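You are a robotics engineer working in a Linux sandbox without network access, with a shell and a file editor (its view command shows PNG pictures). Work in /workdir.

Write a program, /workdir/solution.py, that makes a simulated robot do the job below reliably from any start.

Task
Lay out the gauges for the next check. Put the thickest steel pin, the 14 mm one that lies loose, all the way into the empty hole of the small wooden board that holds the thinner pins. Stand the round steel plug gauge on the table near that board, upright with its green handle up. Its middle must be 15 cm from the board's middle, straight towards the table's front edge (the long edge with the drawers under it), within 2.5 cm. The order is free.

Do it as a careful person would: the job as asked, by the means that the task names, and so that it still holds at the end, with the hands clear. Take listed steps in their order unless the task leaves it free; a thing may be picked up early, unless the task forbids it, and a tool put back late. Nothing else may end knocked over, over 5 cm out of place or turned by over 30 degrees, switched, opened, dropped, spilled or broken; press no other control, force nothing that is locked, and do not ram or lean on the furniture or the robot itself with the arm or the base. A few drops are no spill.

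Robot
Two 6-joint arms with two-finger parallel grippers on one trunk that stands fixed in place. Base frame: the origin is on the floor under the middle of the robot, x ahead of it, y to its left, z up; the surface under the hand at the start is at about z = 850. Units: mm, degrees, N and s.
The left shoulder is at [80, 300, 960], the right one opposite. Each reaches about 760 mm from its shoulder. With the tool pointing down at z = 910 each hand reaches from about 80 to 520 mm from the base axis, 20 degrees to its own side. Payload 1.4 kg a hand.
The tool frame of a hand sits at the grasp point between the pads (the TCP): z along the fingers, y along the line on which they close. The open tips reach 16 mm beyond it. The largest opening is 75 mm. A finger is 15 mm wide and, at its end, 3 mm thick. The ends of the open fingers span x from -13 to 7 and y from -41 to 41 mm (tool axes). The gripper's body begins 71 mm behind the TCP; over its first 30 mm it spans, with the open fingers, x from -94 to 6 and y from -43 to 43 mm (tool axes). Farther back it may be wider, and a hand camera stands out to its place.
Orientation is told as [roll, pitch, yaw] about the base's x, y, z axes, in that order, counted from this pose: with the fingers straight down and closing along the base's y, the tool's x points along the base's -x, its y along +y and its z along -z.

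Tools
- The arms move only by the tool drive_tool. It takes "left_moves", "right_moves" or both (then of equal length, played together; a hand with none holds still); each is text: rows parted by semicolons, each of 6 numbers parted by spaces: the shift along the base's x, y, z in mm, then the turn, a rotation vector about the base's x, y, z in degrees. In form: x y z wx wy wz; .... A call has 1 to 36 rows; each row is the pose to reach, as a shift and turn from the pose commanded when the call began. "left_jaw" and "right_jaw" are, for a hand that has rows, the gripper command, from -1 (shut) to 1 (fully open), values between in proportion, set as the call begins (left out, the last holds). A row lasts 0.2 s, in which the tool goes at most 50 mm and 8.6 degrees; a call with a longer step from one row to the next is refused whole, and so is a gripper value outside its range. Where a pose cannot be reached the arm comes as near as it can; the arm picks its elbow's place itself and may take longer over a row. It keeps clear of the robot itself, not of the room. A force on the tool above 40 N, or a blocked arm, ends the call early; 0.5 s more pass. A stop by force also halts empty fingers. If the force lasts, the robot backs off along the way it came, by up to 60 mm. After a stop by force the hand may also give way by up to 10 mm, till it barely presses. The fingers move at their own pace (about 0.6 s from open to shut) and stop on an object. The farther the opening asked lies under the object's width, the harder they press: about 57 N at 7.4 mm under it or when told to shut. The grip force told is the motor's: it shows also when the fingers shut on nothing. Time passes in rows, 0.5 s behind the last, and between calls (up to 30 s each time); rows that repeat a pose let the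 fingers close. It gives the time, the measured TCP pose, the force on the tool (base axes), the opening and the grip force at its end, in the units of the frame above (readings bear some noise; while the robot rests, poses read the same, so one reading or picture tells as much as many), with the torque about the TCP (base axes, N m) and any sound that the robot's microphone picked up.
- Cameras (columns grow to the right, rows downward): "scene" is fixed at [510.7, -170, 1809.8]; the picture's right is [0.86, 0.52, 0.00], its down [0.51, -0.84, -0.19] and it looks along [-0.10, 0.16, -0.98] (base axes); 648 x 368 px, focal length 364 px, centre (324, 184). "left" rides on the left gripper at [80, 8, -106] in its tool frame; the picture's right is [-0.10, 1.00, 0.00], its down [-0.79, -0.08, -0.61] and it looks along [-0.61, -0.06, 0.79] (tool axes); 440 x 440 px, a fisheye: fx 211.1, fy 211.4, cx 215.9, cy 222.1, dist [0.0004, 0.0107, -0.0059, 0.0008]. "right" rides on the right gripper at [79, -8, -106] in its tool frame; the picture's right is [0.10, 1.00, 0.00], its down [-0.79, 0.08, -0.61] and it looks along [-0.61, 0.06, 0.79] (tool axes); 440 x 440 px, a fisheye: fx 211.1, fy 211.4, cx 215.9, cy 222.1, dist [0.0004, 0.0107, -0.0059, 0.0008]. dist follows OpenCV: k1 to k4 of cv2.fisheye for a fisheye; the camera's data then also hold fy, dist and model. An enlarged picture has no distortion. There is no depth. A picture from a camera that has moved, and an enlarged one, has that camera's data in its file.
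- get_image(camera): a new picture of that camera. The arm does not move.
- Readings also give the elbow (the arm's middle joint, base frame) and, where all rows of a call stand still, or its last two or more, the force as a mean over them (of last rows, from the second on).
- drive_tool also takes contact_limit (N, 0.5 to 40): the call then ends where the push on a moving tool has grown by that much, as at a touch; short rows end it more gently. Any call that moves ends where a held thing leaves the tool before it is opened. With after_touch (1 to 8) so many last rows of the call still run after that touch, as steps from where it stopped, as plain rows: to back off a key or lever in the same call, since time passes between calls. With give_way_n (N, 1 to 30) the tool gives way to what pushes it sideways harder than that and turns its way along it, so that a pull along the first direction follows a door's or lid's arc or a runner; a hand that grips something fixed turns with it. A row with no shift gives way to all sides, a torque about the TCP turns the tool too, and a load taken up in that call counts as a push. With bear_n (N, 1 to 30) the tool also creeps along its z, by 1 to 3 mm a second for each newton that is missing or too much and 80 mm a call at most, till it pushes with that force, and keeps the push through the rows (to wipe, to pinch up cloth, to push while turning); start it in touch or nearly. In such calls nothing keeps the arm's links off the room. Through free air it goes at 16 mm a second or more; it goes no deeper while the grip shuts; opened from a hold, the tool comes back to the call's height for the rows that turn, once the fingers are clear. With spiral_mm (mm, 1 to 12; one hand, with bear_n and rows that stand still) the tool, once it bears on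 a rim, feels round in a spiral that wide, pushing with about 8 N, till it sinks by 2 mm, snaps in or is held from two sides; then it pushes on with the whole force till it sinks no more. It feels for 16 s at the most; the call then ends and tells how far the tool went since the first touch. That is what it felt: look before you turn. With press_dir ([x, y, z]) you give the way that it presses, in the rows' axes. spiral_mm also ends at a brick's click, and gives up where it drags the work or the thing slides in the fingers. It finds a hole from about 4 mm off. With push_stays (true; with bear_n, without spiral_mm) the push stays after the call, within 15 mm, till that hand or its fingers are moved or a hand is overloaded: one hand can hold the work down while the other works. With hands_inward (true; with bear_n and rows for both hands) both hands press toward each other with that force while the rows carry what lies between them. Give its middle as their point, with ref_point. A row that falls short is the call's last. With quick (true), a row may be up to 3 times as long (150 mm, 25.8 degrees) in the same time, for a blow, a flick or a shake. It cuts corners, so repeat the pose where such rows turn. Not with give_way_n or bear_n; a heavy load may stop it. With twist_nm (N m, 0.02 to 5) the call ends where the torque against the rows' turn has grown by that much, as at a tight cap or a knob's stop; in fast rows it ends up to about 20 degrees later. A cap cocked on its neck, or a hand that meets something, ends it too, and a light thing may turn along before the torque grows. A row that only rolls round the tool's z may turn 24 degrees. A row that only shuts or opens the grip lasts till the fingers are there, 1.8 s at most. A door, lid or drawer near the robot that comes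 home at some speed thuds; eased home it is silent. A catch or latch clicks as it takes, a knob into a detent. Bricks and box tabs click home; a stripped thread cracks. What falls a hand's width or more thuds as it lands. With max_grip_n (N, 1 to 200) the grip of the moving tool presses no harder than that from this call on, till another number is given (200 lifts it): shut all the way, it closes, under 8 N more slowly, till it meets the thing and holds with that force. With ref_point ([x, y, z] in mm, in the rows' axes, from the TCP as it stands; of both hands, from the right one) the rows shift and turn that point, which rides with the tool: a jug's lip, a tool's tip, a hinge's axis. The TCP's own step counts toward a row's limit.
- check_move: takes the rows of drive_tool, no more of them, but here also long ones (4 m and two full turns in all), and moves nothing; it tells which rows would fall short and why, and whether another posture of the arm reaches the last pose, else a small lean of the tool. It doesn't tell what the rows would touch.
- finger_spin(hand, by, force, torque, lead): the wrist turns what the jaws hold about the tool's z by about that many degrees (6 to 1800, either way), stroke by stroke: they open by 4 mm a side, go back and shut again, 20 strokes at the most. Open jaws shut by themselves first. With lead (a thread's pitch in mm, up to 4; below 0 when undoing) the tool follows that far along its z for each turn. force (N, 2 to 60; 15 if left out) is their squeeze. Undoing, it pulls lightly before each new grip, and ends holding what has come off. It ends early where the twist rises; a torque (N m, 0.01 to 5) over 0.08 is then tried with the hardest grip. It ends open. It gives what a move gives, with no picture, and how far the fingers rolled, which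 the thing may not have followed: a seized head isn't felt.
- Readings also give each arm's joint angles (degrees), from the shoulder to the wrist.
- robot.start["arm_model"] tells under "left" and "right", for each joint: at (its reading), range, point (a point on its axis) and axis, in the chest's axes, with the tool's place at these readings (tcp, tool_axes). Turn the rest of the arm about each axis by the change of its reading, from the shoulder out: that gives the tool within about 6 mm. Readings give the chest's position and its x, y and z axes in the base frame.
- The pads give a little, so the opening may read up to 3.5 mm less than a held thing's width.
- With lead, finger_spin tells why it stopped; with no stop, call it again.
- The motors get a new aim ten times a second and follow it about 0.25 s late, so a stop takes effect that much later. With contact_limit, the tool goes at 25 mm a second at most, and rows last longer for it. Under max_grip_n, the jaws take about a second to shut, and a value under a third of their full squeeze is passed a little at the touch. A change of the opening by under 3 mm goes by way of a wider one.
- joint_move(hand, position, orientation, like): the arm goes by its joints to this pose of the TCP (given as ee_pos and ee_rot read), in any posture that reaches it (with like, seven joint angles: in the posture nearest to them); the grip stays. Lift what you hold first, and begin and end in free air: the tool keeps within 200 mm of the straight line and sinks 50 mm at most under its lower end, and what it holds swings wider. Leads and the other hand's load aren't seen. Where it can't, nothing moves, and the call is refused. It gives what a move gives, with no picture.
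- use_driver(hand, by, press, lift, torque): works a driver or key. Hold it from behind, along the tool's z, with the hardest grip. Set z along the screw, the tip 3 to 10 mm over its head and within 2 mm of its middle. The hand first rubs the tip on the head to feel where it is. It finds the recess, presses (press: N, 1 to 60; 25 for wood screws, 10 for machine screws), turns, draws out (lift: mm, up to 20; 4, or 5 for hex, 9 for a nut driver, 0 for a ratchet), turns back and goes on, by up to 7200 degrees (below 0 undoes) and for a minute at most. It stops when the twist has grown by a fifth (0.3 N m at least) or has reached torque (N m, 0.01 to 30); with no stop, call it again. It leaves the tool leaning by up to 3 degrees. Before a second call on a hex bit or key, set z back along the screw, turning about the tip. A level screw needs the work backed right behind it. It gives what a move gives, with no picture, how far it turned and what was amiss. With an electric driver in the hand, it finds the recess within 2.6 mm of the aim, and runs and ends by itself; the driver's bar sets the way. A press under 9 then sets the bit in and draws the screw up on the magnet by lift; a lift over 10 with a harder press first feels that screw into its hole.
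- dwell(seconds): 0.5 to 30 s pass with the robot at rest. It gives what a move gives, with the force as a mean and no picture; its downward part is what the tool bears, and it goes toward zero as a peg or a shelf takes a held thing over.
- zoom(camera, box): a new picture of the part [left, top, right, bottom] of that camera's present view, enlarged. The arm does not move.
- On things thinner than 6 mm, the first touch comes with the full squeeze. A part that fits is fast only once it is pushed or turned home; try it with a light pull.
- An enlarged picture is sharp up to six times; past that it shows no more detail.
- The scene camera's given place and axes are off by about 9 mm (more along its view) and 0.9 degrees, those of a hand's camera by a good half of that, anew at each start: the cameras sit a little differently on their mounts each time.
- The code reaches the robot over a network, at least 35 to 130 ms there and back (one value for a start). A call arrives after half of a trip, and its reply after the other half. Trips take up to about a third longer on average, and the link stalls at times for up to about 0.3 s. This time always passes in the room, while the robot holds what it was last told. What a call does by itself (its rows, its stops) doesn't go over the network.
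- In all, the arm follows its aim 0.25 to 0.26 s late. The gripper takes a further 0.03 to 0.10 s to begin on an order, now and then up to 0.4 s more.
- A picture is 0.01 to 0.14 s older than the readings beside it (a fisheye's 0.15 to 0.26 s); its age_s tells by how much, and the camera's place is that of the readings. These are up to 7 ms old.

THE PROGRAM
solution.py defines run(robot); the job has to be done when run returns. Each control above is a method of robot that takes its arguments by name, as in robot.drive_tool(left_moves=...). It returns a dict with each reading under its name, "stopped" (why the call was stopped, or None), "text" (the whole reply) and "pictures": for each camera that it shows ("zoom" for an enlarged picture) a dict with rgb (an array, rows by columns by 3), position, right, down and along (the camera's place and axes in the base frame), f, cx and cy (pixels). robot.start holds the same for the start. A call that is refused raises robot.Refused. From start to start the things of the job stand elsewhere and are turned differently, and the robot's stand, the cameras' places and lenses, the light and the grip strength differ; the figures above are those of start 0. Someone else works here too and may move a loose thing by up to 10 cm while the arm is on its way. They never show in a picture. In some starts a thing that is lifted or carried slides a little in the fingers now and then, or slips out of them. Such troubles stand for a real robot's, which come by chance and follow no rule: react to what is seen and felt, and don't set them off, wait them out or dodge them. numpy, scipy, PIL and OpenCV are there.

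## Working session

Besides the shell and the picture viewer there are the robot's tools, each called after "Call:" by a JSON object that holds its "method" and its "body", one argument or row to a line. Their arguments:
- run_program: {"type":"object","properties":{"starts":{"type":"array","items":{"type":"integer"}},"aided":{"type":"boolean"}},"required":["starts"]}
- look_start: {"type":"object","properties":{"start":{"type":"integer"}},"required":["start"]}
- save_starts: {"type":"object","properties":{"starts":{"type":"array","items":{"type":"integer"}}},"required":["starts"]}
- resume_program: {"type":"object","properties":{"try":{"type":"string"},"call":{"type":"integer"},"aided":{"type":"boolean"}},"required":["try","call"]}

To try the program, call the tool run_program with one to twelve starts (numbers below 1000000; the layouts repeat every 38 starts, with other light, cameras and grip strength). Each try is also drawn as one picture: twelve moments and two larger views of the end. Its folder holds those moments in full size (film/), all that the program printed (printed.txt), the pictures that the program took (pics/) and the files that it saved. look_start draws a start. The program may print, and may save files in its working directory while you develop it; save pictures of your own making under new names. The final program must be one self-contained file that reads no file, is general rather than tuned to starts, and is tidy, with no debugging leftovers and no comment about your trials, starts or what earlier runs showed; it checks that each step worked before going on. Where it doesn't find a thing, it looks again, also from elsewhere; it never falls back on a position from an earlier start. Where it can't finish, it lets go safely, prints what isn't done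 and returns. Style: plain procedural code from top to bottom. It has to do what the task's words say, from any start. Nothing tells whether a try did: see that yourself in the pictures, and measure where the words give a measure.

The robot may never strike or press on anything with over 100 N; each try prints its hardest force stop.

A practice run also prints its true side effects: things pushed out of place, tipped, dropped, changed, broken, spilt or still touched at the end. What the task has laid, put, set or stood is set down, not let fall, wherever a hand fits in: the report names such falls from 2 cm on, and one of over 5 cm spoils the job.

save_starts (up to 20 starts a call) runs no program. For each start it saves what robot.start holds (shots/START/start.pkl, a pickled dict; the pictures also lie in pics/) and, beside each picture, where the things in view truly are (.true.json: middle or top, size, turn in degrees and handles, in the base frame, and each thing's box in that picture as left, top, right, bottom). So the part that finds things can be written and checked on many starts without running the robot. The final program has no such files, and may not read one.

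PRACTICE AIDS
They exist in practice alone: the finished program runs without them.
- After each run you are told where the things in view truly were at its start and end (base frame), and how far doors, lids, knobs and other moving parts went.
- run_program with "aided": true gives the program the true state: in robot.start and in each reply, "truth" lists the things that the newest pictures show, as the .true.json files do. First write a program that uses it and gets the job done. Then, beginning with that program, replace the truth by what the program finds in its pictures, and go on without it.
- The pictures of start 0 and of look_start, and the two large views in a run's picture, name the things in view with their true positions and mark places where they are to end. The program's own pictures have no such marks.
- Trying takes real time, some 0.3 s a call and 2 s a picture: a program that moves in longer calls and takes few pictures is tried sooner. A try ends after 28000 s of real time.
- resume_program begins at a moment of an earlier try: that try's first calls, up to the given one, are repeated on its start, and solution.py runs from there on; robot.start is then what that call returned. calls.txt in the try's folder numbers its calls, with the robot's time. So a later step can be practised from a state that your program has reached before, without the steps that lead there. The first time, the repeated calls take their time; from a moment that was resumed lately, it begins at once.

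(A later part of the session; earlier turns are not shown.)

Call:
{"method": "run_program", "body": {
  "starts": [1,2,4,5,9,17,18,26],
  "aided": true
}}

```text
start 1: the program ran to its end; ended at 363 s after 253 calls; force stops 0; side effects: none; picture: runs/024_start1/film.png
truly, at the start (base frame, mm): pin gauge middle [435.0, 100.0, 857.0], turned -90.0 degrees; 14 mm hole top [630.0, -84.0, 858.0], turned -90.0 degrees; plug gauge middle [457.0, -200.0, 912.0], turned 173.0 degrees; loading table top [690.0, 221.0, 850.0], turned -90.0 degrees; tool holder middle [380.0, -555.0, 937.0], turned -90.0 degrees; right table drawer middle [482.0, -110.0, 726.0], slid to 0.0 (shut 0.0, open 320.0); tool holder rack middle [485.0, -555.0, 881.0], turned 0.0 degrees; tool holder middle [520.0, -555.0, 945.0], turned -90.0 degrees; left table drawer middle [482.0, 540.0, 726.0], slid to 0.0 (shut 0.0, open 320.0); tool holder middle [590.0, -555.0, 949.0], turned -90.0 degrees; pin gauge middle [630.0, -52.0, 893.0], turned -90.0 degrees; pin gauge middle [630.0, 44.0, 893.0], turned -90.0 degrees; pin gauge middle [630.0, -20.0, 893.0], turned -90.0 degrees; pin gauge block middle [630.0, -20.0, 865.0], turned -90.0 degrees; pin gauge middle [630.0, 12.0, 893.0], turned -90.0 degrees; bronze sleeve middle [830.0, -310.0, 877.0], turned -90.0 degrees
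truly, at the end (base frame, mm): pin gauge middle [633.0, -83.0, 893.0], turned 123.0 degrees; 14 mm hole top [634.0, -83.0, 858.0], turned -89.0 degrees; plug gauge middle [474.0, -20.0, 912.0], turned -170.0 degrees; loading table top [690.0, 221.0, 850.0], turned -90.0 degrees; tool holder middle [380.0, -555.0, 937.0], turned -90.0 degrees; tool holder middle [520.0, -555.0, 945.0], turned -90.0 degrees; tool holder rack middle [485.0, -555.0, 881.0], turned 0.0 degrees; tool holder middle [590.0, -555.0, 949.0], turned -90.0 degrees
truly, parts that move: right table drawer slides from 0 (shut) to 320 (open) mm: 0 at the start, 0 to 0 on the way, 0 at the end; left table drawer slides from 0 (shut) to 320 (open) mm: 0 at the start, 0 to 0 on the way, 0 at the end

start 2: the program ran to its end; ended at 255 s after 150 calls; force stops 0; side effects: none; picture: runs/024_start2/film.png
truly, at the start (base frame, mm): pin gauge middle [435.0, 150.0, 857.0], turned -90.0 degrees; 14 mm hole top [630.0, -34.0, 858.0], turned -90.0 degrees; plug gauge middle [590.0, -208.0, 912.0], turned -28.0 degrees; loading table top [690.0, 271.0, 850.0], turned -90.0 degrees; tool holder middle [380.0, -505.0, 937.0], turned -90.0 degrees; tool holder rack middle [485.0, -505.0, 881.0], turned 0.0 degrees; tool holder middle [520.0, -505.0, 945.0], turned -90.0 degrees; tool holder middle [590.0, -505.0, 949.0], turned -90.0 degrees; right table drawer middle [482.0, -60.0, 726.0], slid to 0.0 (shut 0.0, open 320.0); pin gauge middle [630.0, 94.0, 893.0], turned -90.0 degrees; pin gauge middle [630.0, 62.0, 893.0], turned -90.0 degrees; left table drawer middle [482.0, 590.0, 726.0], slid to 0.0 (shut 0.0, open 320.0); pin gauge middle [630.0, 30.0, 893.0],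 turned -90.0 degrees; pin gauge block middle [630.0, 30.0, 865.0], turned -90.0 degrees; pin gauge middle [630.0, -2.0, 893.0], turned -90.0 degrees; bronze sleeve middle [825.0, -350.0, 877.0], turned -70.0 degrees
truly, at the end (base frame, mm): pin gauge middle [626.0, -34.0, 893.0], turned -137.0 degrees; 14 mm hole top [626.0, -34.0, 858.0], turned -92.0 degrees; plug gauge middle [483.0, 30.0, 912.0], turned 1.0 degrees; loading table top [690.0, 271.0, 850.0], turned -90.0 degrees; tool holder middle [380.0, -505.0, 937.0], turned -90.0 degrees; tool holder middle [520.0, -505.0, 945.0], turned -90.0 degrees; tool holder rack middle [485.0, -505.0, 881.0], turned 0.0 degrees; tool holder middle [590.0, -505.0, 949.0], turned -90.0 degrees
truly, parts that move: right table drawer slides from 0 (shut) to 320 (open) mm: 0 at the start, 0 to 0 on the way, 0 at the end; left table drawer slides from 0 (shut) to 320 (open) mm: 0 at the start, 0 to 0 on the way, 0 at the end; cycle start button slides from 0 (shut) to 4 (open) mm: -0 at the start, -0 to -0 on the way, -0 at the end

start 4: the program ran to its end; ended at 263 s after 182 calls; force stops 0; side effects: pin on the floor; picture: runs/024_start4/film.png
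truly, at the start (base frame, mm): pin gauge middle [435.0, 150.0, 857.0], turned -90.0 degrees; 14 mm hole top [630.0, -34.0, 858.0], turned -90.0 degrees; plug gauge middle [570.0, -233.0, 912.0], turned 15.0 degrees; loading table top [690.0, 271.0, 850.0], turned -90.0 degrees; tool holder middle [380.0, -505.0, 937.0], turned -90.0 degrees; tool holder rack middle [485.0, -505.0, 881.0], turned 0.0 degrees; tool holder middle [520.0, -505.0, 945.0], turned -90.0 degrees; tool holder middle [590.0, -505.0, 949.0], turned -90.0 degrees; right table drawer middle [482.0, -60.0, 726.0], slid to 0.0 (shut 0.0, open 320.0); pin gauge middle [630.0, 94.0, 893.0], turned -90.0 degrees; pin gauge middle [630.0, 62.0, 893.0], turned -90.0 degrees; left table drawer middle [482.0, 590.0, 726.0], slid to 0.0 (shut 0.0, open 320.0); pin gauge middle [630.0, 30.0, 893.0], turned -90.0 degrees; pin gauge block middle [630.0, 30.0, 865.0], turned -90.0 degrees; pin gauge middle [630.0, -2.0, 893.0], turned -90.0 degrees; bronze sleeve middle [825.0, -350.0, 877.0], turned -70.0 degrees
truly, at the end (base frame, mm): pin gauge middle [816.0, -736.0, 7.0], turned -154.0 degrees; 14 mm hole top [630.0, -34.0, 858.0], turned -90.0 degrees; plug gauge middle [477.0, 31.0, 912.0], turned 57.0 degrees; loading table top [690.0, 271.0, 850.0], turned -90.0 degrees; tool holder middle [380.0, -505.0, 937.0], turned -90.0 degrees; pin gauge middle [630.0, -2.0, 893.0], turned -90.0 degrees; tool holder middle [520.0, -505.0, 945.0], turned -90.0 degrees; pin gauge middle [630.0, 30.0, 893.0], turned -90.0 degrees
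truly, parts that move: right table drawer slides from 0 (shut) to 320 (open) mm: 0 at the start, 0 to 0 on the way, 0 at the end; left table drawer slides from 0 (shut) to 320 (open) mm: 0 at the start, 0 to 0 on the way, 0 at the end
Not done: the 14 mm pin is not all the way in its hole.

start 5: the program ran to its end; ended at 174 s after 127 calls; force stops 0; side effects: none; picture: runs/024_start5/film.png
truly, at the start (base frame, mm): pin gauge middle [385.0, 150.0, 857.0], turned -90.0 degrees; 14 mm hole top [580.0, -34.0, 858.0], turned -90.0 degrees; plug gauge middle [532.0, -186.0, 912.0], turned 135.0 degrees; loading table top [640.0, 271.0, 850.0], turned -90.0 degrees; tool holder rack middle [435.0, -505.0, 881.0], turned 0.0 degrees; tool holder middle [330.0, -505.0, 937.0], turned -90.0 degrees; tool holder middle [470.0, -505.0, 945.0], turned -90.0 degrees; tool holder middle [540.0, -505.0, 949.0], turned -90.0 degrees; pin gauge middle [580.0, 94.0, 893.0], turned -90.0 degrees; right table drawer middle [432.0, -60.0, 726.0], slid to 0.0 (shut 0.0, open 320.0); pin gauge middle [580.0, 62.0, 893.0], turned -90.0 degrees; pin gauge middle [580.0, 30.0, 893.0], turned -90.0 degrees; pin gauge block middle [580.0, 30.0, 865.0], turned -90.0 degrees; left table drawer middle [432.0, 590.0, 726.0], slid to 0.0 (shut 0.0, open 320.0); pin gauge middle [580.0, -2.0, 893.0], turned -90.0 degrees; bronze sleeve middle [775.0, -350.0, 877.0], turned -70.0 degrees
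truly, at the end (base frame, mm): pin gauge middle [570.0, -29.0, 887.0], turned 115.0 degrees; 14 mm hole top [580.0, -34.0, 858.0], turned -90.0 degrees; plug gauge middle [425.0, 26.0, 912.0], turned 156.0 degrees; loading table top [640.0, 271.0, 850.0], turned -90.0 degrees; pin gauge middle [580.0, -2.0, 893.0], turned -88.0 degrees; pin gauge middle [580.0, 30.0, 893.0], turned -90.0 degrees; pin gauge middle [580.0, 94.0, 893.0], turned -90.0 degrees; pin gauge middle [580.0, 62.0, 893.0], turned -90.0 degrees; tool holder middle [470.0, -505.0, 945.0], turned -90.0 degrees; pin gauge block middle [580.0, 30.0, 865.0], turned -90.0 degrees; left table drawer middle [432.0, 590.0, 726.0], slid to 0.0 (shut 0.0, open 320.0); tool holder rack middle [435.0, -505.0, 881.0], turned 0.0 degrees; right table drawer middle [432.0, -60.0, 726.0], slid to 0.0 (shut 0.0, open 320.0)
truly, parts that move: right table drawer slides from 0 (shut) to 320 (open) mm: 0 at the start, 0 to 0 on the way, 0 at the end; left table drawer slides from 0 (shut) to 320 (open) mm: 0 at the start, 0 to 0 on the way, 0 at the end
Not done: the 14 mm pin is not all the way in its hole.

start 9: the program ran to its end; ended at 312 s after 184 calls; force stops 0; side effects: none; picture: runs/024_start9/film.png
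truly, at the start (base frame, mm): pin gauge middle [435.0, 200.0, 857.0], turned -90.0 degrees; 14 mm hole top [630.0, 16.0, 858.0], turned -90.0 degrees; plug gauge middle [451.0, -105.0, 912.0], turned 84.0 degrees; loading table top [690.0, 321.0, 850.0], turned -90.0 degrees; tool holder middle [380.0, -455.0, 937.0], turned -90.0 degrees; tool holder rack middle [485.0, -455.0, 881.0], turned 0.0 degrees; tool holder middle [520.0, -455.0, 945.0], turned -90.0 degrees; tool holder middle [590.0, -455.0, 949.0], turned -90.0 degrees; pin gauge middle [630.0, 144.0, 893.0], turned -90.0 degrees; pin gauge middle [630.0, 112.0, 893.0], turned -90.0 degrees; pin gauge middle [630.0, 80.0, 893.0], turned -90.0 degrees; pin gauge block middle [630.0, 80.0, 865.0], turned -90.0 degrees; pin gauge middle [630.0, 48.0, 893.0], turned -90.0 degrees; right table drawer middle [482.0, -10.0, 726.0], slid to 0.0 (shut 0.0, open 320.0); left table drawer middle [482.0, 640.0, 726.0], slid to 0.0 (shut 0.0, open 320.0); bronze sleeve middle [825.0, -300.0, 877.0], turned -70.0 degrees
truly, at the end (base frame, mm): pin gauge middle [630.0, 14.0, 893.0], turned -179.0 degrees; 14 mm hole top [630.0, 14.0, 858.0], turned -90.0 degrees; plug gauge middle [478.0, 86.0, 912.0], turned 108.0 degrees; loading table top [690.0, 321.0, 850.0], turned -90.0 degrees; tool holder middle [380.0, -455.0, 937.0], turned -90.0 degrees; tool holder middle [520.0, -455.0, 945.0], turned -90.0 degrees; tool holder rack middle [485.0, -455.0, 881.0], turned 0.0 degrees; tool holder middle [590.0, -455.0, 949.0], turned -90.0 degrees; pin gauge middle [631.0, 142.0, 893.0], turned -90.0 degrees
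truly, parts that move: right table drawer slides from 0 (shut) to 320 (open) mm: 0 at the start, 0 to 0 on the way, 0 at the end; left table drawer slides from 0 (shut) to 320 (open) mm: 0 at the start, 0 to 0 on the way, 0 at the end

start 17: the program ran to its end; ended at 217 s after 130 calls; force stops 0; side effects: none; picture: runs/024_start17/film.png
truly, at the start (base frame, mm): pin gauge middle [485.0, 100.0, 857.0], turned -90.0 degrees; 14 mm hole top [680.0, -84.0, 858.0], turned -90.0 degrees; plug gauge middle [532.0, -126.0, 912.0], turned -105.0 degrees; loading table top [740.0, 221.0, 850.0], turned -90.0 degrees; tool holder middle [430.0, -555.0, 937.0], turned -90.0 degrees; right table drawer middle [532.0, -110.0, 726.0], slid to 0.0 (shut 0.0, open 320.0); tool holder rack middle [535.0, -555.0, 881.0], turned 0.0 degrees; tool holder middle [570.0, -555.0, 945.0], turned -90.0 degrees; left table drawer middle [532.0, 540.0, 726.0], slid to 0.0 (shut 0.0, open 320.0); tool holder middle [640.0, -555.0, 949.0], turned -90.0 degrees; pin gauge middle [680.0, -52.0, 893.0], turned -90.0 degrees; pin gauge middle [680.0, 44.0, 893.0], turned -90.0 degrees; pin gauge middle [680.0, -20.0, 893.0], turned -90.0 degrees; pin gauge block middle [680.0, -20.0, 865.0], turned -90.0 degrees; pin gauge middle [680.0, 12.0, 893.0], turned -90.0 degrees
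truly, at the end (base frame, mm): pin gauge middle [676.0, -85.0, 893.0], turned -165.0 degrees; 14 mm hole top [676.0, -85.0, 858.0], turned -91.0 degrees; plug gauge middle [528.0, -20.0, 912.0], turned -94.0 degrees; loading table top [740.0, 221.0, 850.0], turned -90.0 degrees; tool holder middle [430.0, -555.0, 937.0], turned -90.0 degrees; tool holder middle [570.0, -555.0, 945.0], turned -90.0 degrees; tool holder rack middle [535.0, -555.0, 881.0], turned 0.0 degrees; tool holder middle [640.0, -555.0, 949.0], turned -90.0 degrees
truly, parts that move: right table drawer slides from 0 (shut) to 320 (open) mm: 0 at the start, 0 to 0 on the way, 0 at the end; left table drawer slides from 0 (shut) to 320 (open) mm: 0 at the start, 0 to 0 on the way, 0 at the end

start 18: the program ran to its end; ended at 189 s after 134 calls; force stops 0; side effects: pin was dropped, not set down; picture: runs/024_start18/film.png
truly, at the start (base frame, mm): pin gauge middle [435.0, 150.0, 857.0], turned -90.0 degrees; 14 mm hole top [630.0, -34.0, 858.0], turned -90.0 degrees; plug gauge middle [537.0, -194.0, 912.0], turned -156.0 degrees; loading table top [690.0, 271.0, 850.0], turned -90.0 degrees; tool holder middle [380.0, -505.0, 937.0], turned -90.0 degrees; tool holder rack middle [485.0, -505.0, 881.0], turned 0.0 degrees; tool holder middle [520.0, -505.0, 945.0], turned -90.0 degrees; tool holder middle [590.0, -505.0, 949.0], turned -90.0 degrees; right table drawer middle [482.0, -60.0, 726.0], slid to 0.0 (shut 0.0, open 320.0); pin gauge middle [630.0, 94.0, 893.0], turned -90.0 degrees; pin gauge middle [630.0, 62.0, 893.0], turned -90.0 degrees; left table drawer middle [482.0, 590.0, 726.0], slid to 0.0 (shut 0.0, open 320.0); pin gauge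 middle [630.0, 30.0, 893.0], turned -90.0 degrees; pin gauge block middle [630.0, 30.0, 865.0], turned -90.0 degrees; pin gauge middle [630.0, -2.0, 893.0], turned -90.0 degrees; bronze sleeve middle [825.0, -350.0, 877.0], turned -70.0 degrees
truly, at the end (base frame, mm): pin gauge middle [595.0, -67.0, 885.0], turned -169.0 degrees; 14 mm hole top [630.0, -34.0, 858.0], turned -90.0 degrees; plug gauge middle [480.0, 33.0, 912.0], turned -139.0 degrees; loading table top [690.0, 271.0, 850.0], turned -90.0 degrees; tool holder middle [380.0, -505.0, 937.0], turned -90.0 degrees; pin gauge middle [630.0, -2.0, 893.0], turned -90.0 degrees; pin gauge middle [630.0, 30.0, 893.0], turned -90.0 degrees; tool holder middle [520.0, -505.0, 945.0], turned -90.0 degrees
truly, parts that move: right table drawer slides from 0 (shut) to 320 (open) mm: 0 at the start, 0 to 0 on the way, 0 at the end; left table drawer slides from 0 (shut) to 320 (open) mm: 0 at the start, 0 to 0 on the way, 0 at the end
Not done: the 14 mm pin is not all the way in its hole.

start 26: the program ran to its end; ended at 221 s after 130 calls; force stops 0; side effects: none; picture: runs/024_start26/film.png
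truly, at the start (base frame, mm): pin gauge middle [385.0, 150.0, 857.0], turned -90.0 degrees; 14 mm hole top [580.0, -34.0, 858.0], turned -90.0 degrees; plug gauge middle [441.0, -35.0, 912.0], turned 111.0 degrees; loading table top [640.0, 271.0, 850.0], turned -90.0 degrees; tool holder rack middle [435.0, -505.0, 881.0], turned 0.0 degrees; tool holder middle [330.0, -505.0, 937.0], turned -90.0 degrees; tool holder middle [470.0, -505.0, 945.0], turned -90.0 degrees; tool holder middle [540.0, -505.0, 949.0], turned -90.0 degrees; pin gauge middle [580.0, 94.0, 893.0], turned -90.0 degrees; right table drawer middle [432.0, -60.0, 726.0], slid to 0.0 (shut 0.0, open 320.0); pin gauge middle [580.0, 62.0, 893.0], turned -90.0 degrees; pin gauge middle [580.0, 30.0, 893.0], turned -90.0 degrees; pin gauge block middle [580.0, 30.0, 865.0], turned -90.0 degrees; left table drawer middle [432.0, 590.0, 726.0], slid to 0.0 (shut 0.0, open 320.0); pin gauge middle [580.0, -2.0, 893.0], turned -90.0 degrees; bronze sleeve middle [775.0, -350.0, 877.0], turned -70.0 degrees
truly, at the end (base frame, mm): pin gauge middle [575.0, -35.0, 893.0], turned -165.0 degrees; 14 mm hole top [575.0, -35.0, 858.0], turned -92.0 degrees; plug gauge middle [425.0, 27.0, 912.0], turned 116.0 degrees; loading table top [640.0, 271.0, 850.0], turned -90.0 degrees; tool holder middle [330.0, -505.0, 937.0], turned -90.0 degrees; tool holder middle [470.0, -505.0, 945.0], turned -90.0 degrees; tool holder rack middle [435.0, -505.0, 881.0], turned 0.0 degrees; tool holder middle [540.0, -505.0, 949.0], turned -90.0 degrees; pin gauge middle [579.0, 93.0, 893.0], turned -92.0 degrees
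truly, parts that move: right table drawer slides from 0 (shut) to 320 (open) mm: 0 at the start, 0 to 0 on the way, 0 at the end; left table drawer slides from 0 (shut) to 320 (open) mm: 0 at the start, 0 to 0 on the way, 0 at the end
```

```bash
cd /workdir; ls; wc -l src/*.py; python3 dev/digest.py "024*" | head -150
```

```text
__pycache__
dev
pics
runs
shots
solution.py
src
src_v1
src_v2
start0
summ.py
   75 src/a_head.py
  157 src/b_arm.py
  170 src/c_fit.py
  140 src/d_survey.py
  265 src/e_job.py
  150 src/f_insert.py
  957 total
== 024_start1 calibra: 90-95 confirm:board_and_hole 80-93 confirm:plug 77-84 confirm:pin 14-99 move_pl:plug 72-82 pick_pi:pin 64-94 hand_ov:pin_top 74-95 see_boa:board_and_hole 84-92 see_pin:pin 63-72 see_pin:pin_top 70-89 see_boa:board 84-84
    R10[ -25 -177  -2] R28[ 0 0 -1] grip('left',([1.,-0.01,-0.]),8,0) o45 o26 o1 !!58 LAY DROP 1 [ 542.  -126.  1058.2] !!59 SOUND heard: thud R98[ 0 0 -1] gripNone R152[ 0 0 -1] R174[  4 -246  -2] grip('left',([0.65,0.76,-0.]),8,-20) o44 o31 o4 o4 o1 t-46,8,74 t2,4,11 t3,-0,-2 t-3,1,-2 t-4,0,-7 t1,0,-10 t1,-0,-25 R236[  2 -246  -2] END 24.67 [-7.8  1.  -1.8] held [26.   0.1 14.3]
== 024_start2 calibra: 93-96 confirm:board_and_hole 88-98 confirm:plug 78-85 confirm:pin 97-99 move_pl:plug 72-78 pick_pi:pin 79-95 hand_ov:pin_top 66-88 see_boa:board_and_hole 84-87 see_pin:pin 69-71 see_pin:pin_top 68-89 see_boa:board 81-81
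    R10[ 108 -237  -0] R28[ 3 -0 -0] grip('left',([1.,-0.01,-0.]),8,0) o53 o25 o3 o3 o3 o2 !!66 LAY DROP 3 [ 498.1  150.6 1048.8] !!67 SOUND heard: thud, thud R73[ 3 -0 0 ] grip('left',([0.5,-0.86,-0.]),22,0) !!86 STOPPED stopped in row 7 (left hand): the held thing left the tool; the commanded pose is n R91[ 3 -0 0 ] grip('left',([0.49,-0.87,-0.]),22,0) o65 o23 o4 o2 t-51,-9,70 t1,-7,15 t4,0,-0 t-3,1,-3 t-6,1,-14 t-6,-1,-24 t-1,-0,-22 END 21.8 [6.1 0.3 0. ] held [19.6 -0.1  6.1]
== 024_start4 calibra: 91-94 confirm:board_and_hole 85-95 confirm:plug 78-89 confirm:pin 14-99 move_pl:plug 13-81 pick_pi:pin 81-93 hand_ov:pin_top 80-87
    R10[ 92 -263  0] !!21 STOPPED stopped in row 20 (right hand): the held thing left the tool; the commanded pose is R28[ 38 -127  0] R40[ 69 -45  0] R58[-3 1 0] grip('left',([1.,0.,-0.]),8,0) !!71 STOPPED stopped in row 9 (left hand): the held thing left the tool; the commanded pose is n R76[-3 1 0] grip('left',([1.,0.05,-0.]),8,0) !!89 STOPPED stopped in row 9 (left hand): the held thing left the tool; the commanded pose is n R94[-3 1 0] grip('left',([1.,0.06,-0.]),8,0) o57 o23 o2 !!125 LAY DROP 2 [ 576.2  -69.  1017.9] !!126 SOUND heard: thud !!128 SOUND heard: thud, thud, thud END None [-3.5 -0.1  0.3] held [19.6 -0.1  6.1]
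== 024_start5 calibra: 91-93 confirm:board_and_hole 16-81 confirm:plug 6-85 confirm:pin 14-81 move_pl:plug 76-78 pick_pi:pin 82-96 hand_ov:pin_top 66-96
    R12[ 105 -213  -4] R31[-1 -4 -2] grip('left',([1.,0.01,-0.]),8,0) o54 o24 o1 !!61 LAY DROP 1 [ 495.5  -68.7 1067. ] !!62 SOUND heard: thud END None [ 0.  -5.6 -2.9] held [19.6 -0.1  6.1]
== 024_start9 calibra: 91-95 confirm:board_and_hole 88-98 confirm:plug 80-89 confirm:pin 76-90 move_pl:plug 72-84 pick_pi:pin 81-94 hand_ov:pin_top 90-93 see_boa:board_and_hole 79-85 see_pin:pin 60-64 see_pin:pin_top 67-86 see_boa:board 77-77
    R10[ -29 -184  -0] !!21 STOPPED stopped in row 15 (right hand): the held thing left the tool; the commanded pose is R28[ -21 -163  -0] !!39 STOPPED stopped in row 15 (right hand): the held thing left the tool; the commanded pose is R46[ -17 -140  -0] R64[-1 5 0] grip('left',([1.,-0.01,0.]),8,0) !!77 STOPPED stopped in row 8 (left hand): the held thing left the tool; the commanded pose is n R82[-1 5 0] grip('left',([1.,-0.07,-0.]),8,0) !!95 LAY DROP 0 [483.4 212.2 955.2] R107[-1 5 0] grip('left',([0.87,-0.5,0.]),8,0) !!119 STOPPED stopped in row 9 (left hand): the held thing left the tool; the commanded pose is n R125[-1 5 0] grip('left',([0.86,-0.5,0.]),8,0) o57 o31 o4 o2 t-54,23,82 t-2,0,16 t4,1,-2 t-1,0,-2 t-6,1,-14 t-2,-0,-18 t-3,-0,-23 END 23.15 [-1.8  8.1  0.2] held [17.8 -0.1  6.6]
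== 024_start17 calibra: 91-96 confirm:board_and_hole 2-84 confirm:plug 84-90 confirm:pin 81-81 move_pl:plug 71-81 pick_pi:pin 76-95 hand_ov:pin_top 68-91 see_boa:board_and_hole 84-90 see_pin:pin 64-68 see_pin:pin_top 78-83 see_boa:board 81-81
    R10[  3 -106  -2] R28[-0 -1 -3 ] grip('left',([1.,-0.01,-0.]),8,0) o56 o28 o4 o7 o2 !!63 LAY DROP 3 [ 538.9   90.2 1046. ] !!64 SOUND heard: thud, thud R70[-0 -1 -3] grip('left',([0.42,-0.91,-0.]),30,0) o64 o28 o6 o2 t-56,-5,79 t4,-1,14 t3,0,-1 t-4,0,-3 t-7,-0,-15 t-6,-0,-18 t-3,-0,-29 END 29.27 [ 2.2 -0.5 -2.9] held [24.2 -0.2 13. ]
== 024_start18 calibra: 91-96 confirm:board_and_hole 84-96 confirm:plug 72-80 confirm:pin 7-99 move_pl:plug 24-78 pick_pi:pin 80-96 hand_ov:pin_top 73-87
    R10[ 55 -226  -0] R19[ 20 -131  3] R37[-1 3  1] grip('left',([1.,-0.,-0.]),8,0) o51 o25 o4 o4 o3 o1 !!77 LAY DROP 2 [ 593.4  -73.2 1028.9] !!78 SOUND heard: thud END None [-1.4  3.   1.7] held [24.2 -0.2 13. ]
== 024_start26 calibra: 90-93 confirm:board_and_hole 22-83 confirm:plug 4-82 confirm:pin 37-98 move_pl:plug 72-76 pick_pi:pin 84-95 hand_ov:pin_top 74-86 see_boa:board_and_hole 82-90 see_pin:pin 73-77 see_pin:pin_top 65-73 see_boa:board 81-81
    R10[ 11 -65 -2] R29[-3 -3 -2] grip('left',([1.,-0.01,-0.]),8,0) o61 o24 o3 o3 o2 !!64 LAY DROP 3 [ 478.9  150.2 1043.8] !!65 SOUND heard: thud, thud R73[-3 -3 -2] grip('left',([0.45,-0.89,-0.]),15,0) o56 o23 o2 t-49,-17,68 t2,-3,9 t4,1,-1 t-3,1,-3 t-7,1,-15 t-7,1,-24 t-2,-0,-22 END 22.25 [-0.5 -2.  -2.4] held [25.8  0.1 10.9]
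```

```bash
cd /workdir; cat src/a_head.py src/b_arm.py src/c_fit.py
```

```text
"""Lay out the gauges: the plug gauge goes in front of the board, the loose 14 mm pin into the board's empty hole.

Things are found by fitting their outlines to the pictures. The right hand carries the plug gauge. The left hand
picks the pin up and passes it to the right hand, which can reach the hole with the pin upright.
Lengths are in mm and forces in N. A pose is a place and a matrix whose columns are the axes.
"""
import cv2
import numpy as np
from scipy.spatial.transform import Rotation

TABLE = 850.0
PLUG_DISTANCE, PLUG_SLACK = 150.0, 12.0
WORK_AREA = 380.0  # the radius round the board in which the pin is looked for
PIN_RADIUS, PIN_HALF, PIN_WEIGHT = 7.0, 35.0, 0.83
DISC_RADIUS, DISC_HEIGHT, HANDLE_RADIUS, PLUG_HEIGHT, PLUG_WEIGHT = 37.0, 23.0, 10.7, 125.0, 9.5
BOARD_HALF, BOARD_ROUNDING = np.array([25.0, 85.0, 15.0]), 1.5
HOLE, HOLE_RADIUS, HOLE_DEPTH = np.array([0.0, -64.0, 0.0]), 7.1, 22.0

UP = np.array([0.0, 0.0, 1.0])
TOOL_DOWN = np.diag([-1.0, 1.0, -1.0])
JOINTS = [0, 1, 3, 4, 5, 6]
MARGINS = np.radians([3, 3, 35, 3, 18, 3])  # kept from the joints' ends; a straight elbow or a folded wrist is hard to steer
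STIFFNESS = np.array([80.0, 80.0, 80.0, 10.0, 10.0, 10.0])  # N m per radian
STICTION = np.radians([0.18, 0.5, 0.5, 0.35, 0.18, 0.18])
WRIST = 180.0  # from the TCP back to the wrist
HOLE_PITCH = 65.0  # degrees between straight down and the fingers that hold the pin upright
FAINT = 1.5  # grey levels per pixel at which an edge begins to count
GRID = np.stack(np.meshgrid(np.arange(220, 860, 2.0), np.arange(-460, 520, 2.0), indexing='ij'), -1)

STATE = {}


# Geometry

def unit(vectors):
    return vectors / np.linalg.norm(vectors, axis=-1, keepdims=True)


def distance(a, b):
    """The distance between two places, seen from above."""
    return np.linalg.norm(a[..., :2] - b[..., :2], axis=-1)


def rotation(vector):
    return cv2.Rodrigues(np.asarray(vector, float))[0]


def turn_between(start, end):
    return Rotation.from_matrix(end @ start.T).as_rotvec()


def align(start, end):
    """The least rotation that takes one direction to another."""
    axis = np.cross(start, end)
    sine = np.linalg.norm(axis)
    return rotation(axis * np.arctan2(sine, start @ end) / max(sine, 1e-9))


def upright(yaw):
    return rotation(np.radians(yaw) * UP)


def lying(yaw):
    """The axes of a pin on the table: z along it, y up."""
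    return upright(yaw)[:, [1, 2, 0]]


def attitude(pitch, yaw):
    """The tool's axes with the fingers raised by pitch from straight down, towards yaw."""
    return Rotation.from_euler('yz', [-pitch, yaw], degrees=True).as_matrix() @ TOOL_DOWN


def heading(direction):
    return np.degrees(np.arctan2(direction[1], direction[0]))


# The arms

def read_pose(hand):
    axes = Rotation.from_euler('xyz', STATE[hand + '_ee_rot'], degrees=True).as_matrix() @ TOOL_DOWN
    return np.array(STATE[hand + '_ee_pos'], float), axes


def tool_pose(hand):
    """The tool's pose: the reading, corrected by what the hand's camera has shown."""
    (place, axes), (shift, turn) = read_pose(hand), STATE[hand + ' error']
    return place + axes @ shift, axes @ turn


def as_read(hand, place, axes):
    shift, turn = STATE[hand + ' error']
    return place - axes @ turn.T @ shift, axes @ turn.T


def level(hand, place, axes, up, known):
    """Correct the hand's pose so that a thing it sees stands level at its known height or place; gives the thing's pose."""
    (now, now_axes), (read, read_axes) = tool_pose(hand), read_pose(hand)
    wrist, turn = now - WRIST * now_axes[:, 2], align(up, UP)
    now, place = wrist + turn @ (now - wrist), wrist + turn @ (place - wrist)
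    shift = known - place if np.ndim(known) else (known - place[2]) * UP
    STATE[hand + ' error'] = read_axes.T @ (now + shift - read), read_axes.T @ turn @ now_axes
    dbg('level', hand, STATE[hand + ' error'][0], np.degrees(turn_between(np.eye(3), STATE[hand + ' error'][1])))
    return place + shift, turn @ axes


def bearing(hand, place):
    return heading(place - STATE['arm_model'][hand]['point'][0])


def forward(hand, joints):
    """The tool's pose and the Jacobian at these joint angles."""
    model = STATE['arm_model'][hand]
    axes, shift = np.array(STATE['chest axes'], float).T, np.array(STATE['chest position'], float)
    lines = []
    for angle, index in zip(joints, JOINTS):
        axis, point = unit(np.array(model['axis'][index])), np.array(model['point'][index])
        lines.append((axes @ axis, axes @ point + shift))
        turn = rotation(axis * (angle - np.radians(model['at'][index])))
        shift = shift + axes @ (point - turn @ point)
        axes = axes @ turn
    place = axes @ np.array(model['tcp']) + shift
    directions, points = np.array(lines).transpose(1, 0, 2)
    return place, axes @ np.array(model['tool_axes']).T, np.vstack([np.cross(directions, place - points).T, directions.T])


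def inverse(hand, place, axes, joints, margins=MARGINS):
    """The joint angles nearest to a pose, and by how much they miss it."""
    low, high = np.radians(np.array(STATE['arm_model'][hand]['range'])[JOINTS]).T
    low, high, weight = low + margins, high - margins, np.array([1, 1, 1, 200, 200, 200.0])
    joints = np.clip(joints, low, high)
    for _ in range(60):
        now, now_axes, jacobian = forward(hand, joints)
        miss, scaled = weight * np.r_[place - now, turn_between(now_axes, axes)], weight[:, None] * jacobian
        scaled[:, np.where(miss @ scaled < 0, joints <= low, joints >= high)] = 0
        step = np.linalg.solve(scaled.T @ scaled + (100 * np.linalg.norm(miss) + 1) * np.eye(6), miss @ scaled)
        joints = np.clip(joints + step, low, high)
        if np.abs(step).max() < 1e-4:
            break
    return joints, np.linalg.norm(miss)


def joints_now(hand):
    return inverse(hand, *read_pose(hand), np.radians(np.array(STATE[hand + '_joint angles'])[JOINTS]), 0)[0]


def reachable(hand, *poses):
    joints = np.radians(STATE['arm_model'][hand]['at'])[JOINTS]
    joints[0] = np.radians(bearing(hand, poses[0][0]))
    for pose in poses:
        joints, miss = inverse(hand, *as_read(hand, *pose), joints)
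        if miss > 1:
            return False
    return True


def leading(hand, joints, load, lead):
    """The pose to command so that the soft arm comes to rest at these joint angles under this load."""
    _, axes, jacobian = forward(hand, joints)
    levers = jacobian[2] + np.cross(jacobian[3:].T, axes @ STATE[hand + ' error'][0])[:, 2]
    return forward(hand, joints + 0.001 * levers * load / STIFFNESS + lead)[:2]


def send(robot, hand, rows, **options):
    options[hand + '_moves'] = '; '.join(' '.join('%.2f' % value for value in row) for row in rows)
    try:
        STATE.update(robot.drive_tool(**options))
    except robot.Refused:
        dbg('REFUSED')
        return False
    return not STATE['stopped'] and 'out of reach' not in STATE['text']


def move(robot, hand, path, speed=25.0, wiggle=0.0, **options):
    """Go through stations (place, axes) or (place, axes, load) at about speed mm a row; False if it was stopped.

    A load is the weight that the hand bears from there on. Below zero the hand presses down instead.
    """
    lead, joints = STATE[hand + ' lead'], STATE[hand + ' aim'] if STATE[hand + ' load'] < 0 else joints_now(hand)
    stations = [forward(hand, joints)[:2] + (STATE[hand + ' load'],)]
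    for place, axes, *load in path:
        stations.append(as_read(hand, place, axes) + (load[0] if load else stations[-1][2],))
    spans = [max(np.linalg.norm((b[0] - a[0]) * [1, 1, 1.6]) / speed + abs(b[2] - a[2]) / 2.5,
                 np.linalg.norm(turn_between(a[1], b[1])) / np.radians(min(5.5, speed / 2)), 1e-3)
             for a, b in zip(stations, stations[1:])]
    marks = np.r_[0, np.cumsum(spans)]
    share = np.linspace(0, 1, int(max(marks[-1] * 1.25, 3)) + 2)[1:]
    aims = [leading(hand, joints, stations[0][2], lead)]
    for row, mark in enumerate(marks[-1] * np.minimum(0.6 * share + 0.2 * (1 - np.cos(np.pi * share)), 1)):
        leg = np.searchsorted(marks, mark) - 1
        part = (mark - marks[leg]) / spans[leg]
        (a, a_axes, a_load), (b, b_axes, b_load) = stations[leg:leg + 2]
        following = inverse(hand, a + part * (b - a), rotation(part * turn_between(a_axes, b_axes)) @ a_axes, joints)[0]
        lead, joints = np.clip(lead + 8 * (following - joints), -STICTION, STICTION), following
        sway = np.eye(6)[4] * np.radians(wiggle) * (1, 1, -1, -1)[row % 4] * (row < len(share) - 2)
        (last, last_axes), (place, axes) = aims[-1], leading(hand, joints, a_load + part * (b_load - a_load), lead + sway)
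        turn = turn_between(last_axes, axes)
        pieces = int(max(np.linalg.norm(place - last) / 48, np.linalg.norm(turn) / np.radians(8.2))) + 1
        aims += [(last + k * (place - last), rotation(k * turn) @ last_axes) for k in np.arange(1, pieces + 1) / pieces]
    for first in range(0, len(aims) - 1, 36):
        origin, origin_axes = aims[first]
        rows = [np.r_[place - origin, np.degrees(turn_between(origin_axes, axes))] for place, axes in aims[first + 1:first + 37]]
        if not send(robot, hand, rows, **options):
            STATE[hand + ' load'], STATE[hand + ' lead'] = 0.0, np.zeros(6)
            return False
    STATE[hand + ' load'], STATE[hand + ' aim'] = stations[-1][2], joints
    STATE[hand + ' lead'] = lead if stations[-1][2] < 0 else np.clip(lead + joints - joints_now(hand), -STICTION, STICTION)
    dbg('move', hand, path[-1][0], 'miss', path[-1][0] - tool_pose(hand)[0], np.degrees(turn_between(tool_pose(hand)[1], path[-1][1])))
    return True


def jaws(hand, opening):
    return {hand + '_jaw': min(opening / 37.5 - 1, 1.0)}


def set_jaws(robot, hand, opening):
    send(robot, hand, np.zeros((1, 6)), **jaws(hand, opening))
    dbg('jaws', hand, STATE[hand + '_finger_gap'])


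def holds(hand, width):
    return abs(STATE[hand + '_finger_gap'] - (width - 1)) < 3


def park(robot, hand, place=(300, 370, 1090), pitch=35, yaw=15):
    """Lift the hand over everything on the table and take it to its own side."""
    side = 1 if hand == 'left' else -1
    now, axes = tool_pose(hand)
    goal = np.array(place) * [1.0, side, 1]
    if np.linalg.norm(goal - now) > 60:
        above = now + max(1050 - now[2], 0) * UP - 30 * upright(bearing(hand, now))[:, 0]
        move(robot, hand, [(above, axes, 0.0), (goal, attitude(pitch, side * yaw))])


# Outlines, in a thing's own frame and as seen from an eye in that frame

def stroke(points, inner, eye, rounding=0.0):
    """An edge as rows of a point and the outward normal of the plane in which the eye sees it."""
    normals = unit(np.cross(np.gradient(points, axis=0), points - eye))
    normals *= np.sign(np.sum(normals * (points - inner), 1))[:, None]
    return np.c_[points + rounding * normals, normals]


def line(start, end, count):
    return np.linspace(start, end, 2 * count + 1)[1::2]


def ring(radius, height, first, last, count):
    angles = line(first, last, count)
    return np.c_[radius * np.cos(angles), radius * np.sin(angles), np.full(count, height)]


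def cylinder(eye, radius, low, high, rounding, sides, ends):
    """The outline of a cylinder round z; sides and ends give the number of points on each part."""
    facing, half = np.arctan2(eye[1], eye[0]), np.arccos(min(radius / np.hypot(eye[0], eye[1]), 1))
    strokes = []
    for angle in (facing - half, facing + half) if half > 0.3 else ():
        foot = radius * np.array([np.cos(angle), np.sin(angle), 0])
        strokes.append(stroke(line(foot + (low + 2) * UP, foot + (high - 2) * UP, sides), (low + high) / 2 * UP, eye))
    for height, seen, count in ((low + rounding, eye[2] < low, ends[0]), (high - rounding, eye[2] > high, ends[1])):
        if count and (seen or half > 0.3):
            arc = (facing + half, facing + 2 * np.pi - half) if seen else (facing - half, facing + half)
            strokes.append(stroke(ring(radius - rounding, height, *arc, count), (low + high) / 2 * UP, eye, rounding))
    return np.vstack(strokes)


def pin_outline(eye):
    return cylinder(eye, PIN_RADIUS, -PIN_HALF, PIN_HALF, 0.9, 24, (14, 14))


def pin_top_outline(eye):
    return cylinder(eye, PIN_RADIUS, -8, PIN_HALF, 0.9, 20, (0, 16))


def plug_outline(eye):
    rim = stroke(ring(DISC_RADIUS - 0.5, DISC_HEIGHT, 0, 2 * np.pi, 50), DISC_HEIGHT * UP, eye)
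    return np.vstack([rim, cylinder(eye, DISC_RADIUS, 0, DISC_HEIGHT, 1.0, 6, (20, 0)),
                      cylinder(eye, HANDLE_RADIUS, DISC_HEIGHT, PLUG_HEIGHT, 0.0, 24, (0, 14))])


def board_outline(eye):
    core, middle, strokes = BOARD_HALF - BOARD_ROUNDING, -BOARD_HALF[2] * UP, []
    for along in range(3):
        for signs in ((-1, -1), (-1, 1), (1, -1), (1, 1)):
            start, end = core * np.insert(signs, along, -1), core * np.insert(signs, along, 1)
            faces = np.delete((eye - middle - start) * np.sign(start) > BOARD_ROUNDING, along)
            if faces.sum() == 1:
                strokes.append(stroke(middle + line(start, end, int(core[along] / 3) + 4), middle, eye, BOARD_ROUNDING))
    return np.vstack(strokes)


def board_and_hole_outline(eye):
    return np.vstack([board_outline(eye), stroke(ring(HOLE_RADIUS, 0, 0, 2 * np.pi, 30) + HOLE, HOLE, eye)])


def finger_outline(eye, gap):
    strokes = []
    for side in (-1, 1):
        corners = np.array([[-21.8, 0, -4], [-5, 0, 16], [5, 2, 16], [6, 6.5, -14]]) * [1, side, 1] + [0, side * gap / 2, 0]
        strokes += [stroke(line(a, b, count), corners.mean(0), eye) for a, b, count in zip(corners, corners[1:], (16, 6, 16))]
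    return np.vstack(strokes)


# Fitting an outline to a picture

def project(camera, points):
    offset = np.asarray(points, float) - camera['position']
    depth = np.maximum(offset @ camera['along'], 1e-3)
    return np.stack([camera['cx'] - 0.5 + camera['f'] * (offset @ camera['right']) / depth,
                     camera['cy'] - 0.5 + camera['f'] * (offset @ camera['down']) / depth], -1)


def slopes(rgb):
    """The change of colour to the right and downward."""
    colour = cv2.cvtColor(rgb, cv2.COLOR_RGB2Lab) * np.float32([1, 1.5, 1.5])
    return np.array(np.gradient(cv2.GaussianBlur(colour, (0, 0), 1.1), axis=(1, 0)))


def sharp_slopes(picture, background):
    """The slopes without the soft edges of shadows, and without the edges that the background picture has too."""
    found = slopes(picture['rgb'])
    strength = np.linalg.norm(found, axis=(0, 3)) + 1e-3
    kept = cv2.morphologyEx(strength, cv2.MORPH_TOPHAT, cv2.getStructuringElement(cv2.MORPH_ELLIPSE, (9, 9)))
    if background:
        gain = np.median((picture['rgb'] + 1.0) / (background['rgb'] + 1.0))
        before = slopes(cv2.convertScaleAbs(background['rgb'], alpha=gain))
        for shift in np.mgrid[-2:3, -2:3].reshape(2, -1).T:
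            kept = np.minimum(kept, np.linalg.norm(found - np.roll(before, shift, (1, 2)), axis=(0, 3)))
    return found * (kept / strength)[..., None]


def edge_field(right, down):
    """Edge directions as doubled angles, of length 1 on clear edges and near 0 on faint ones."""
    strength = (right ** 2 + down ** 2).sum(2)
    doubled = np.dstack([(right ** 2 - down ** 2).sum(2), (2 * right * down).sum(2)])
    return doubled / (strength + FAINT ** 2)[..., None]


def search(picture, field, outline, place, axes, spread, random):
    """The pose near the guess whose outline lies best on the picture's edges, from coarse to fine, and some close to it."""
    edges = outline((picture['position'] - place) @ axes)
    scale = picture['f'] / ((place - picture['position']) @ picture['along'])
    lever = np.c_[edges[:, 3:], np.cross(edges[:, :3], edges[:, 3:])] * spread * scale
    grip = lever.T @ lever / len(lever)
    poses = random.normal(size=(5000, 6))
    for blur in np.geomspace(np.clip(np.sqrt(grip.trace()) / 5, 2, 9), 1.2, 6):
        sharp = np.pad(cv2.GaussianBlur(field, (0, 0), blur) - cv2.GaussianBlur(field, (0, 0), 3 * blur), ((1, 1), (1, 1), (0, 0)))
        turns = (axes @ Rotation.from_rotvec(poses[:, 3:] * spread[3:]).as_matrix()).transpose(0, 2, 1)
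        pixels = project(picture, edges[:, :3] @ turns + (place + (poses[:, :3] * spread[:3]) @ axes.T)[:, None])
        columns, rows = np.clip(np.rint(pixels) + 1, 0, np.array(sharp.shape[1::-1]) - 1).astype(int).transpose(2, 0, 1)
        normals = edges[:, 3:] @ turns
        doubled = (normals @ picture['right'] + 1j * (normals @ picture['down'])) ** 2
        score = np.mean(sharp[rows, columns, 0] * doubled.real + sharp[rows, columns, 1] * doubled.imag, 1)
        best = poses[np.argsort(-score * np.exp(-np.sum(poses ** 2, 1) / 150))[:60]]
        step = np.linalg.cholesky(np.linalg.inv(grip / blur ** 2 + 4 * np.eye(6)))
        poses = np.vstack([best, np.repeat(best, 30, 0) + random.normal(size=(1800, 6)) @ step.T * 0.7])
    nearby = random.normal(size=(2, 6)) @ np.linalg.cholesky(np.linalg.inv(grip / 16 + 4 * np.eye(6))).T
    return (best[0] + np.vstack([np.zeros(6), nearby, -nearby])) * spread


def refine(picture, right, down, outline, place, axes, spread, pose):
    """Least squares on the edges found across the outline; also the share of the outline that was seen."""
    for reach in (6, 5, 4, 3, 3, 3):
        now, now_axes = place + axes @ pose[:3], axes @ rotation(pose[3:])
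        edges = outline((picture['position'] - now) @ now_axes)
        arms, normals = edges[:, :3] @ now_axes.T, edges[:, 3:] @ now_axes.T
        across = np.c_[normals @ picture['right'], normals @ picture['down']]
        size = np.linalg.norm(across, axis=1) * ((now + arms - picture['position']) @ picture['along']) / picture['f']
        across, steps = unit(across), np.arange(-reach - 1, reach + 1.1, 0.5)
        profile = 0
        for slide in (-2, 0, 2):
            spots = (project(picture, now + arms) + slide * across[:, ::-1] * [1, -1])[:, None] + steps[:, None] * across[:, None]
            dx, dy = (cv2.remap(slope, spots.astype(np.float32), None, cv2.INTER_CUBIC) for slope in (right, down))
            profile = profile + (dx * across[:, 0, None, None] + dy * across[:, 1, None, None]) / 3
        profile = np.linalg.norm(profile, axis=2)
        before, middle, after = profile[:, :-2], profile[:, 1:-1], profile[:, 2:]
        peaks = (middle > before) & (middle >= after) & (middle > np.maximum(0.4 * middle.max(1, keepdims=True), 0.7 * FAINT))
        pick = np.arange(len(peaks)), np.argmax(peaks * np.arange(1, peaks.shape[1] + 1), 1)
        bend = np.minimum(before[pick] - 2 * middle[pick] + after[pick], -1e-6)
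        offset = steps[pick[1] + 1] + 0.25 * np.clip((before[pick] - after[pick]) / bend, -1, 1)
        clear = peaks[pick] * middle[pick] ** 2 / (middle[pick] ** 2 + FAINT ** 2)
        lever = np.c_[normals @ axes, np.cross(arms, normals) @ axes] / size[:, None]
        change = np.zeros(6)
        for _ in range(4):
            agree = clear / (1 + ((offset - lever @ change) / (reach / 4)) ** 2)
            change = np.linalg.solve(lever.T @ (lever * agree[:, None]) / 4 + np.diag(spread ** -2), lever.T @ (agree * offset) / 4 - pose / spread ** 2)
        pose = pose + change
    seen = np.mean(clear * (np.abs(offset - lever @ change) < 1.5))
    return place + axes @ pose[:3], axes @ rotation(pose[3:]), seen


def fit(picture, outline, place, axes, shift, turn, background=None):
    """Fit a thing whose guessed pose is uncertain by shift (mm) and turn (degrees) along its own axes.

    Gives its place, its axes and the share of its outline that the picture shows.
    """
    spread, random = np.r_[shift, np.radians(turn)], np.random.default_rng(0)
    right, down = sharp_slopes(picture, background)
    poses = np.vstack([np.zeros(6)] + [search(picture, edge_field(right, down), outline, place, axes, spread, random) for _ in range(3)])
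    best = max((refine(picture, right, down, outline, place, axes, spread, pose) for pose in poses), key=lambda result: result[2])
    note_fit(picture, outline, place, axes, best)
    return best
```

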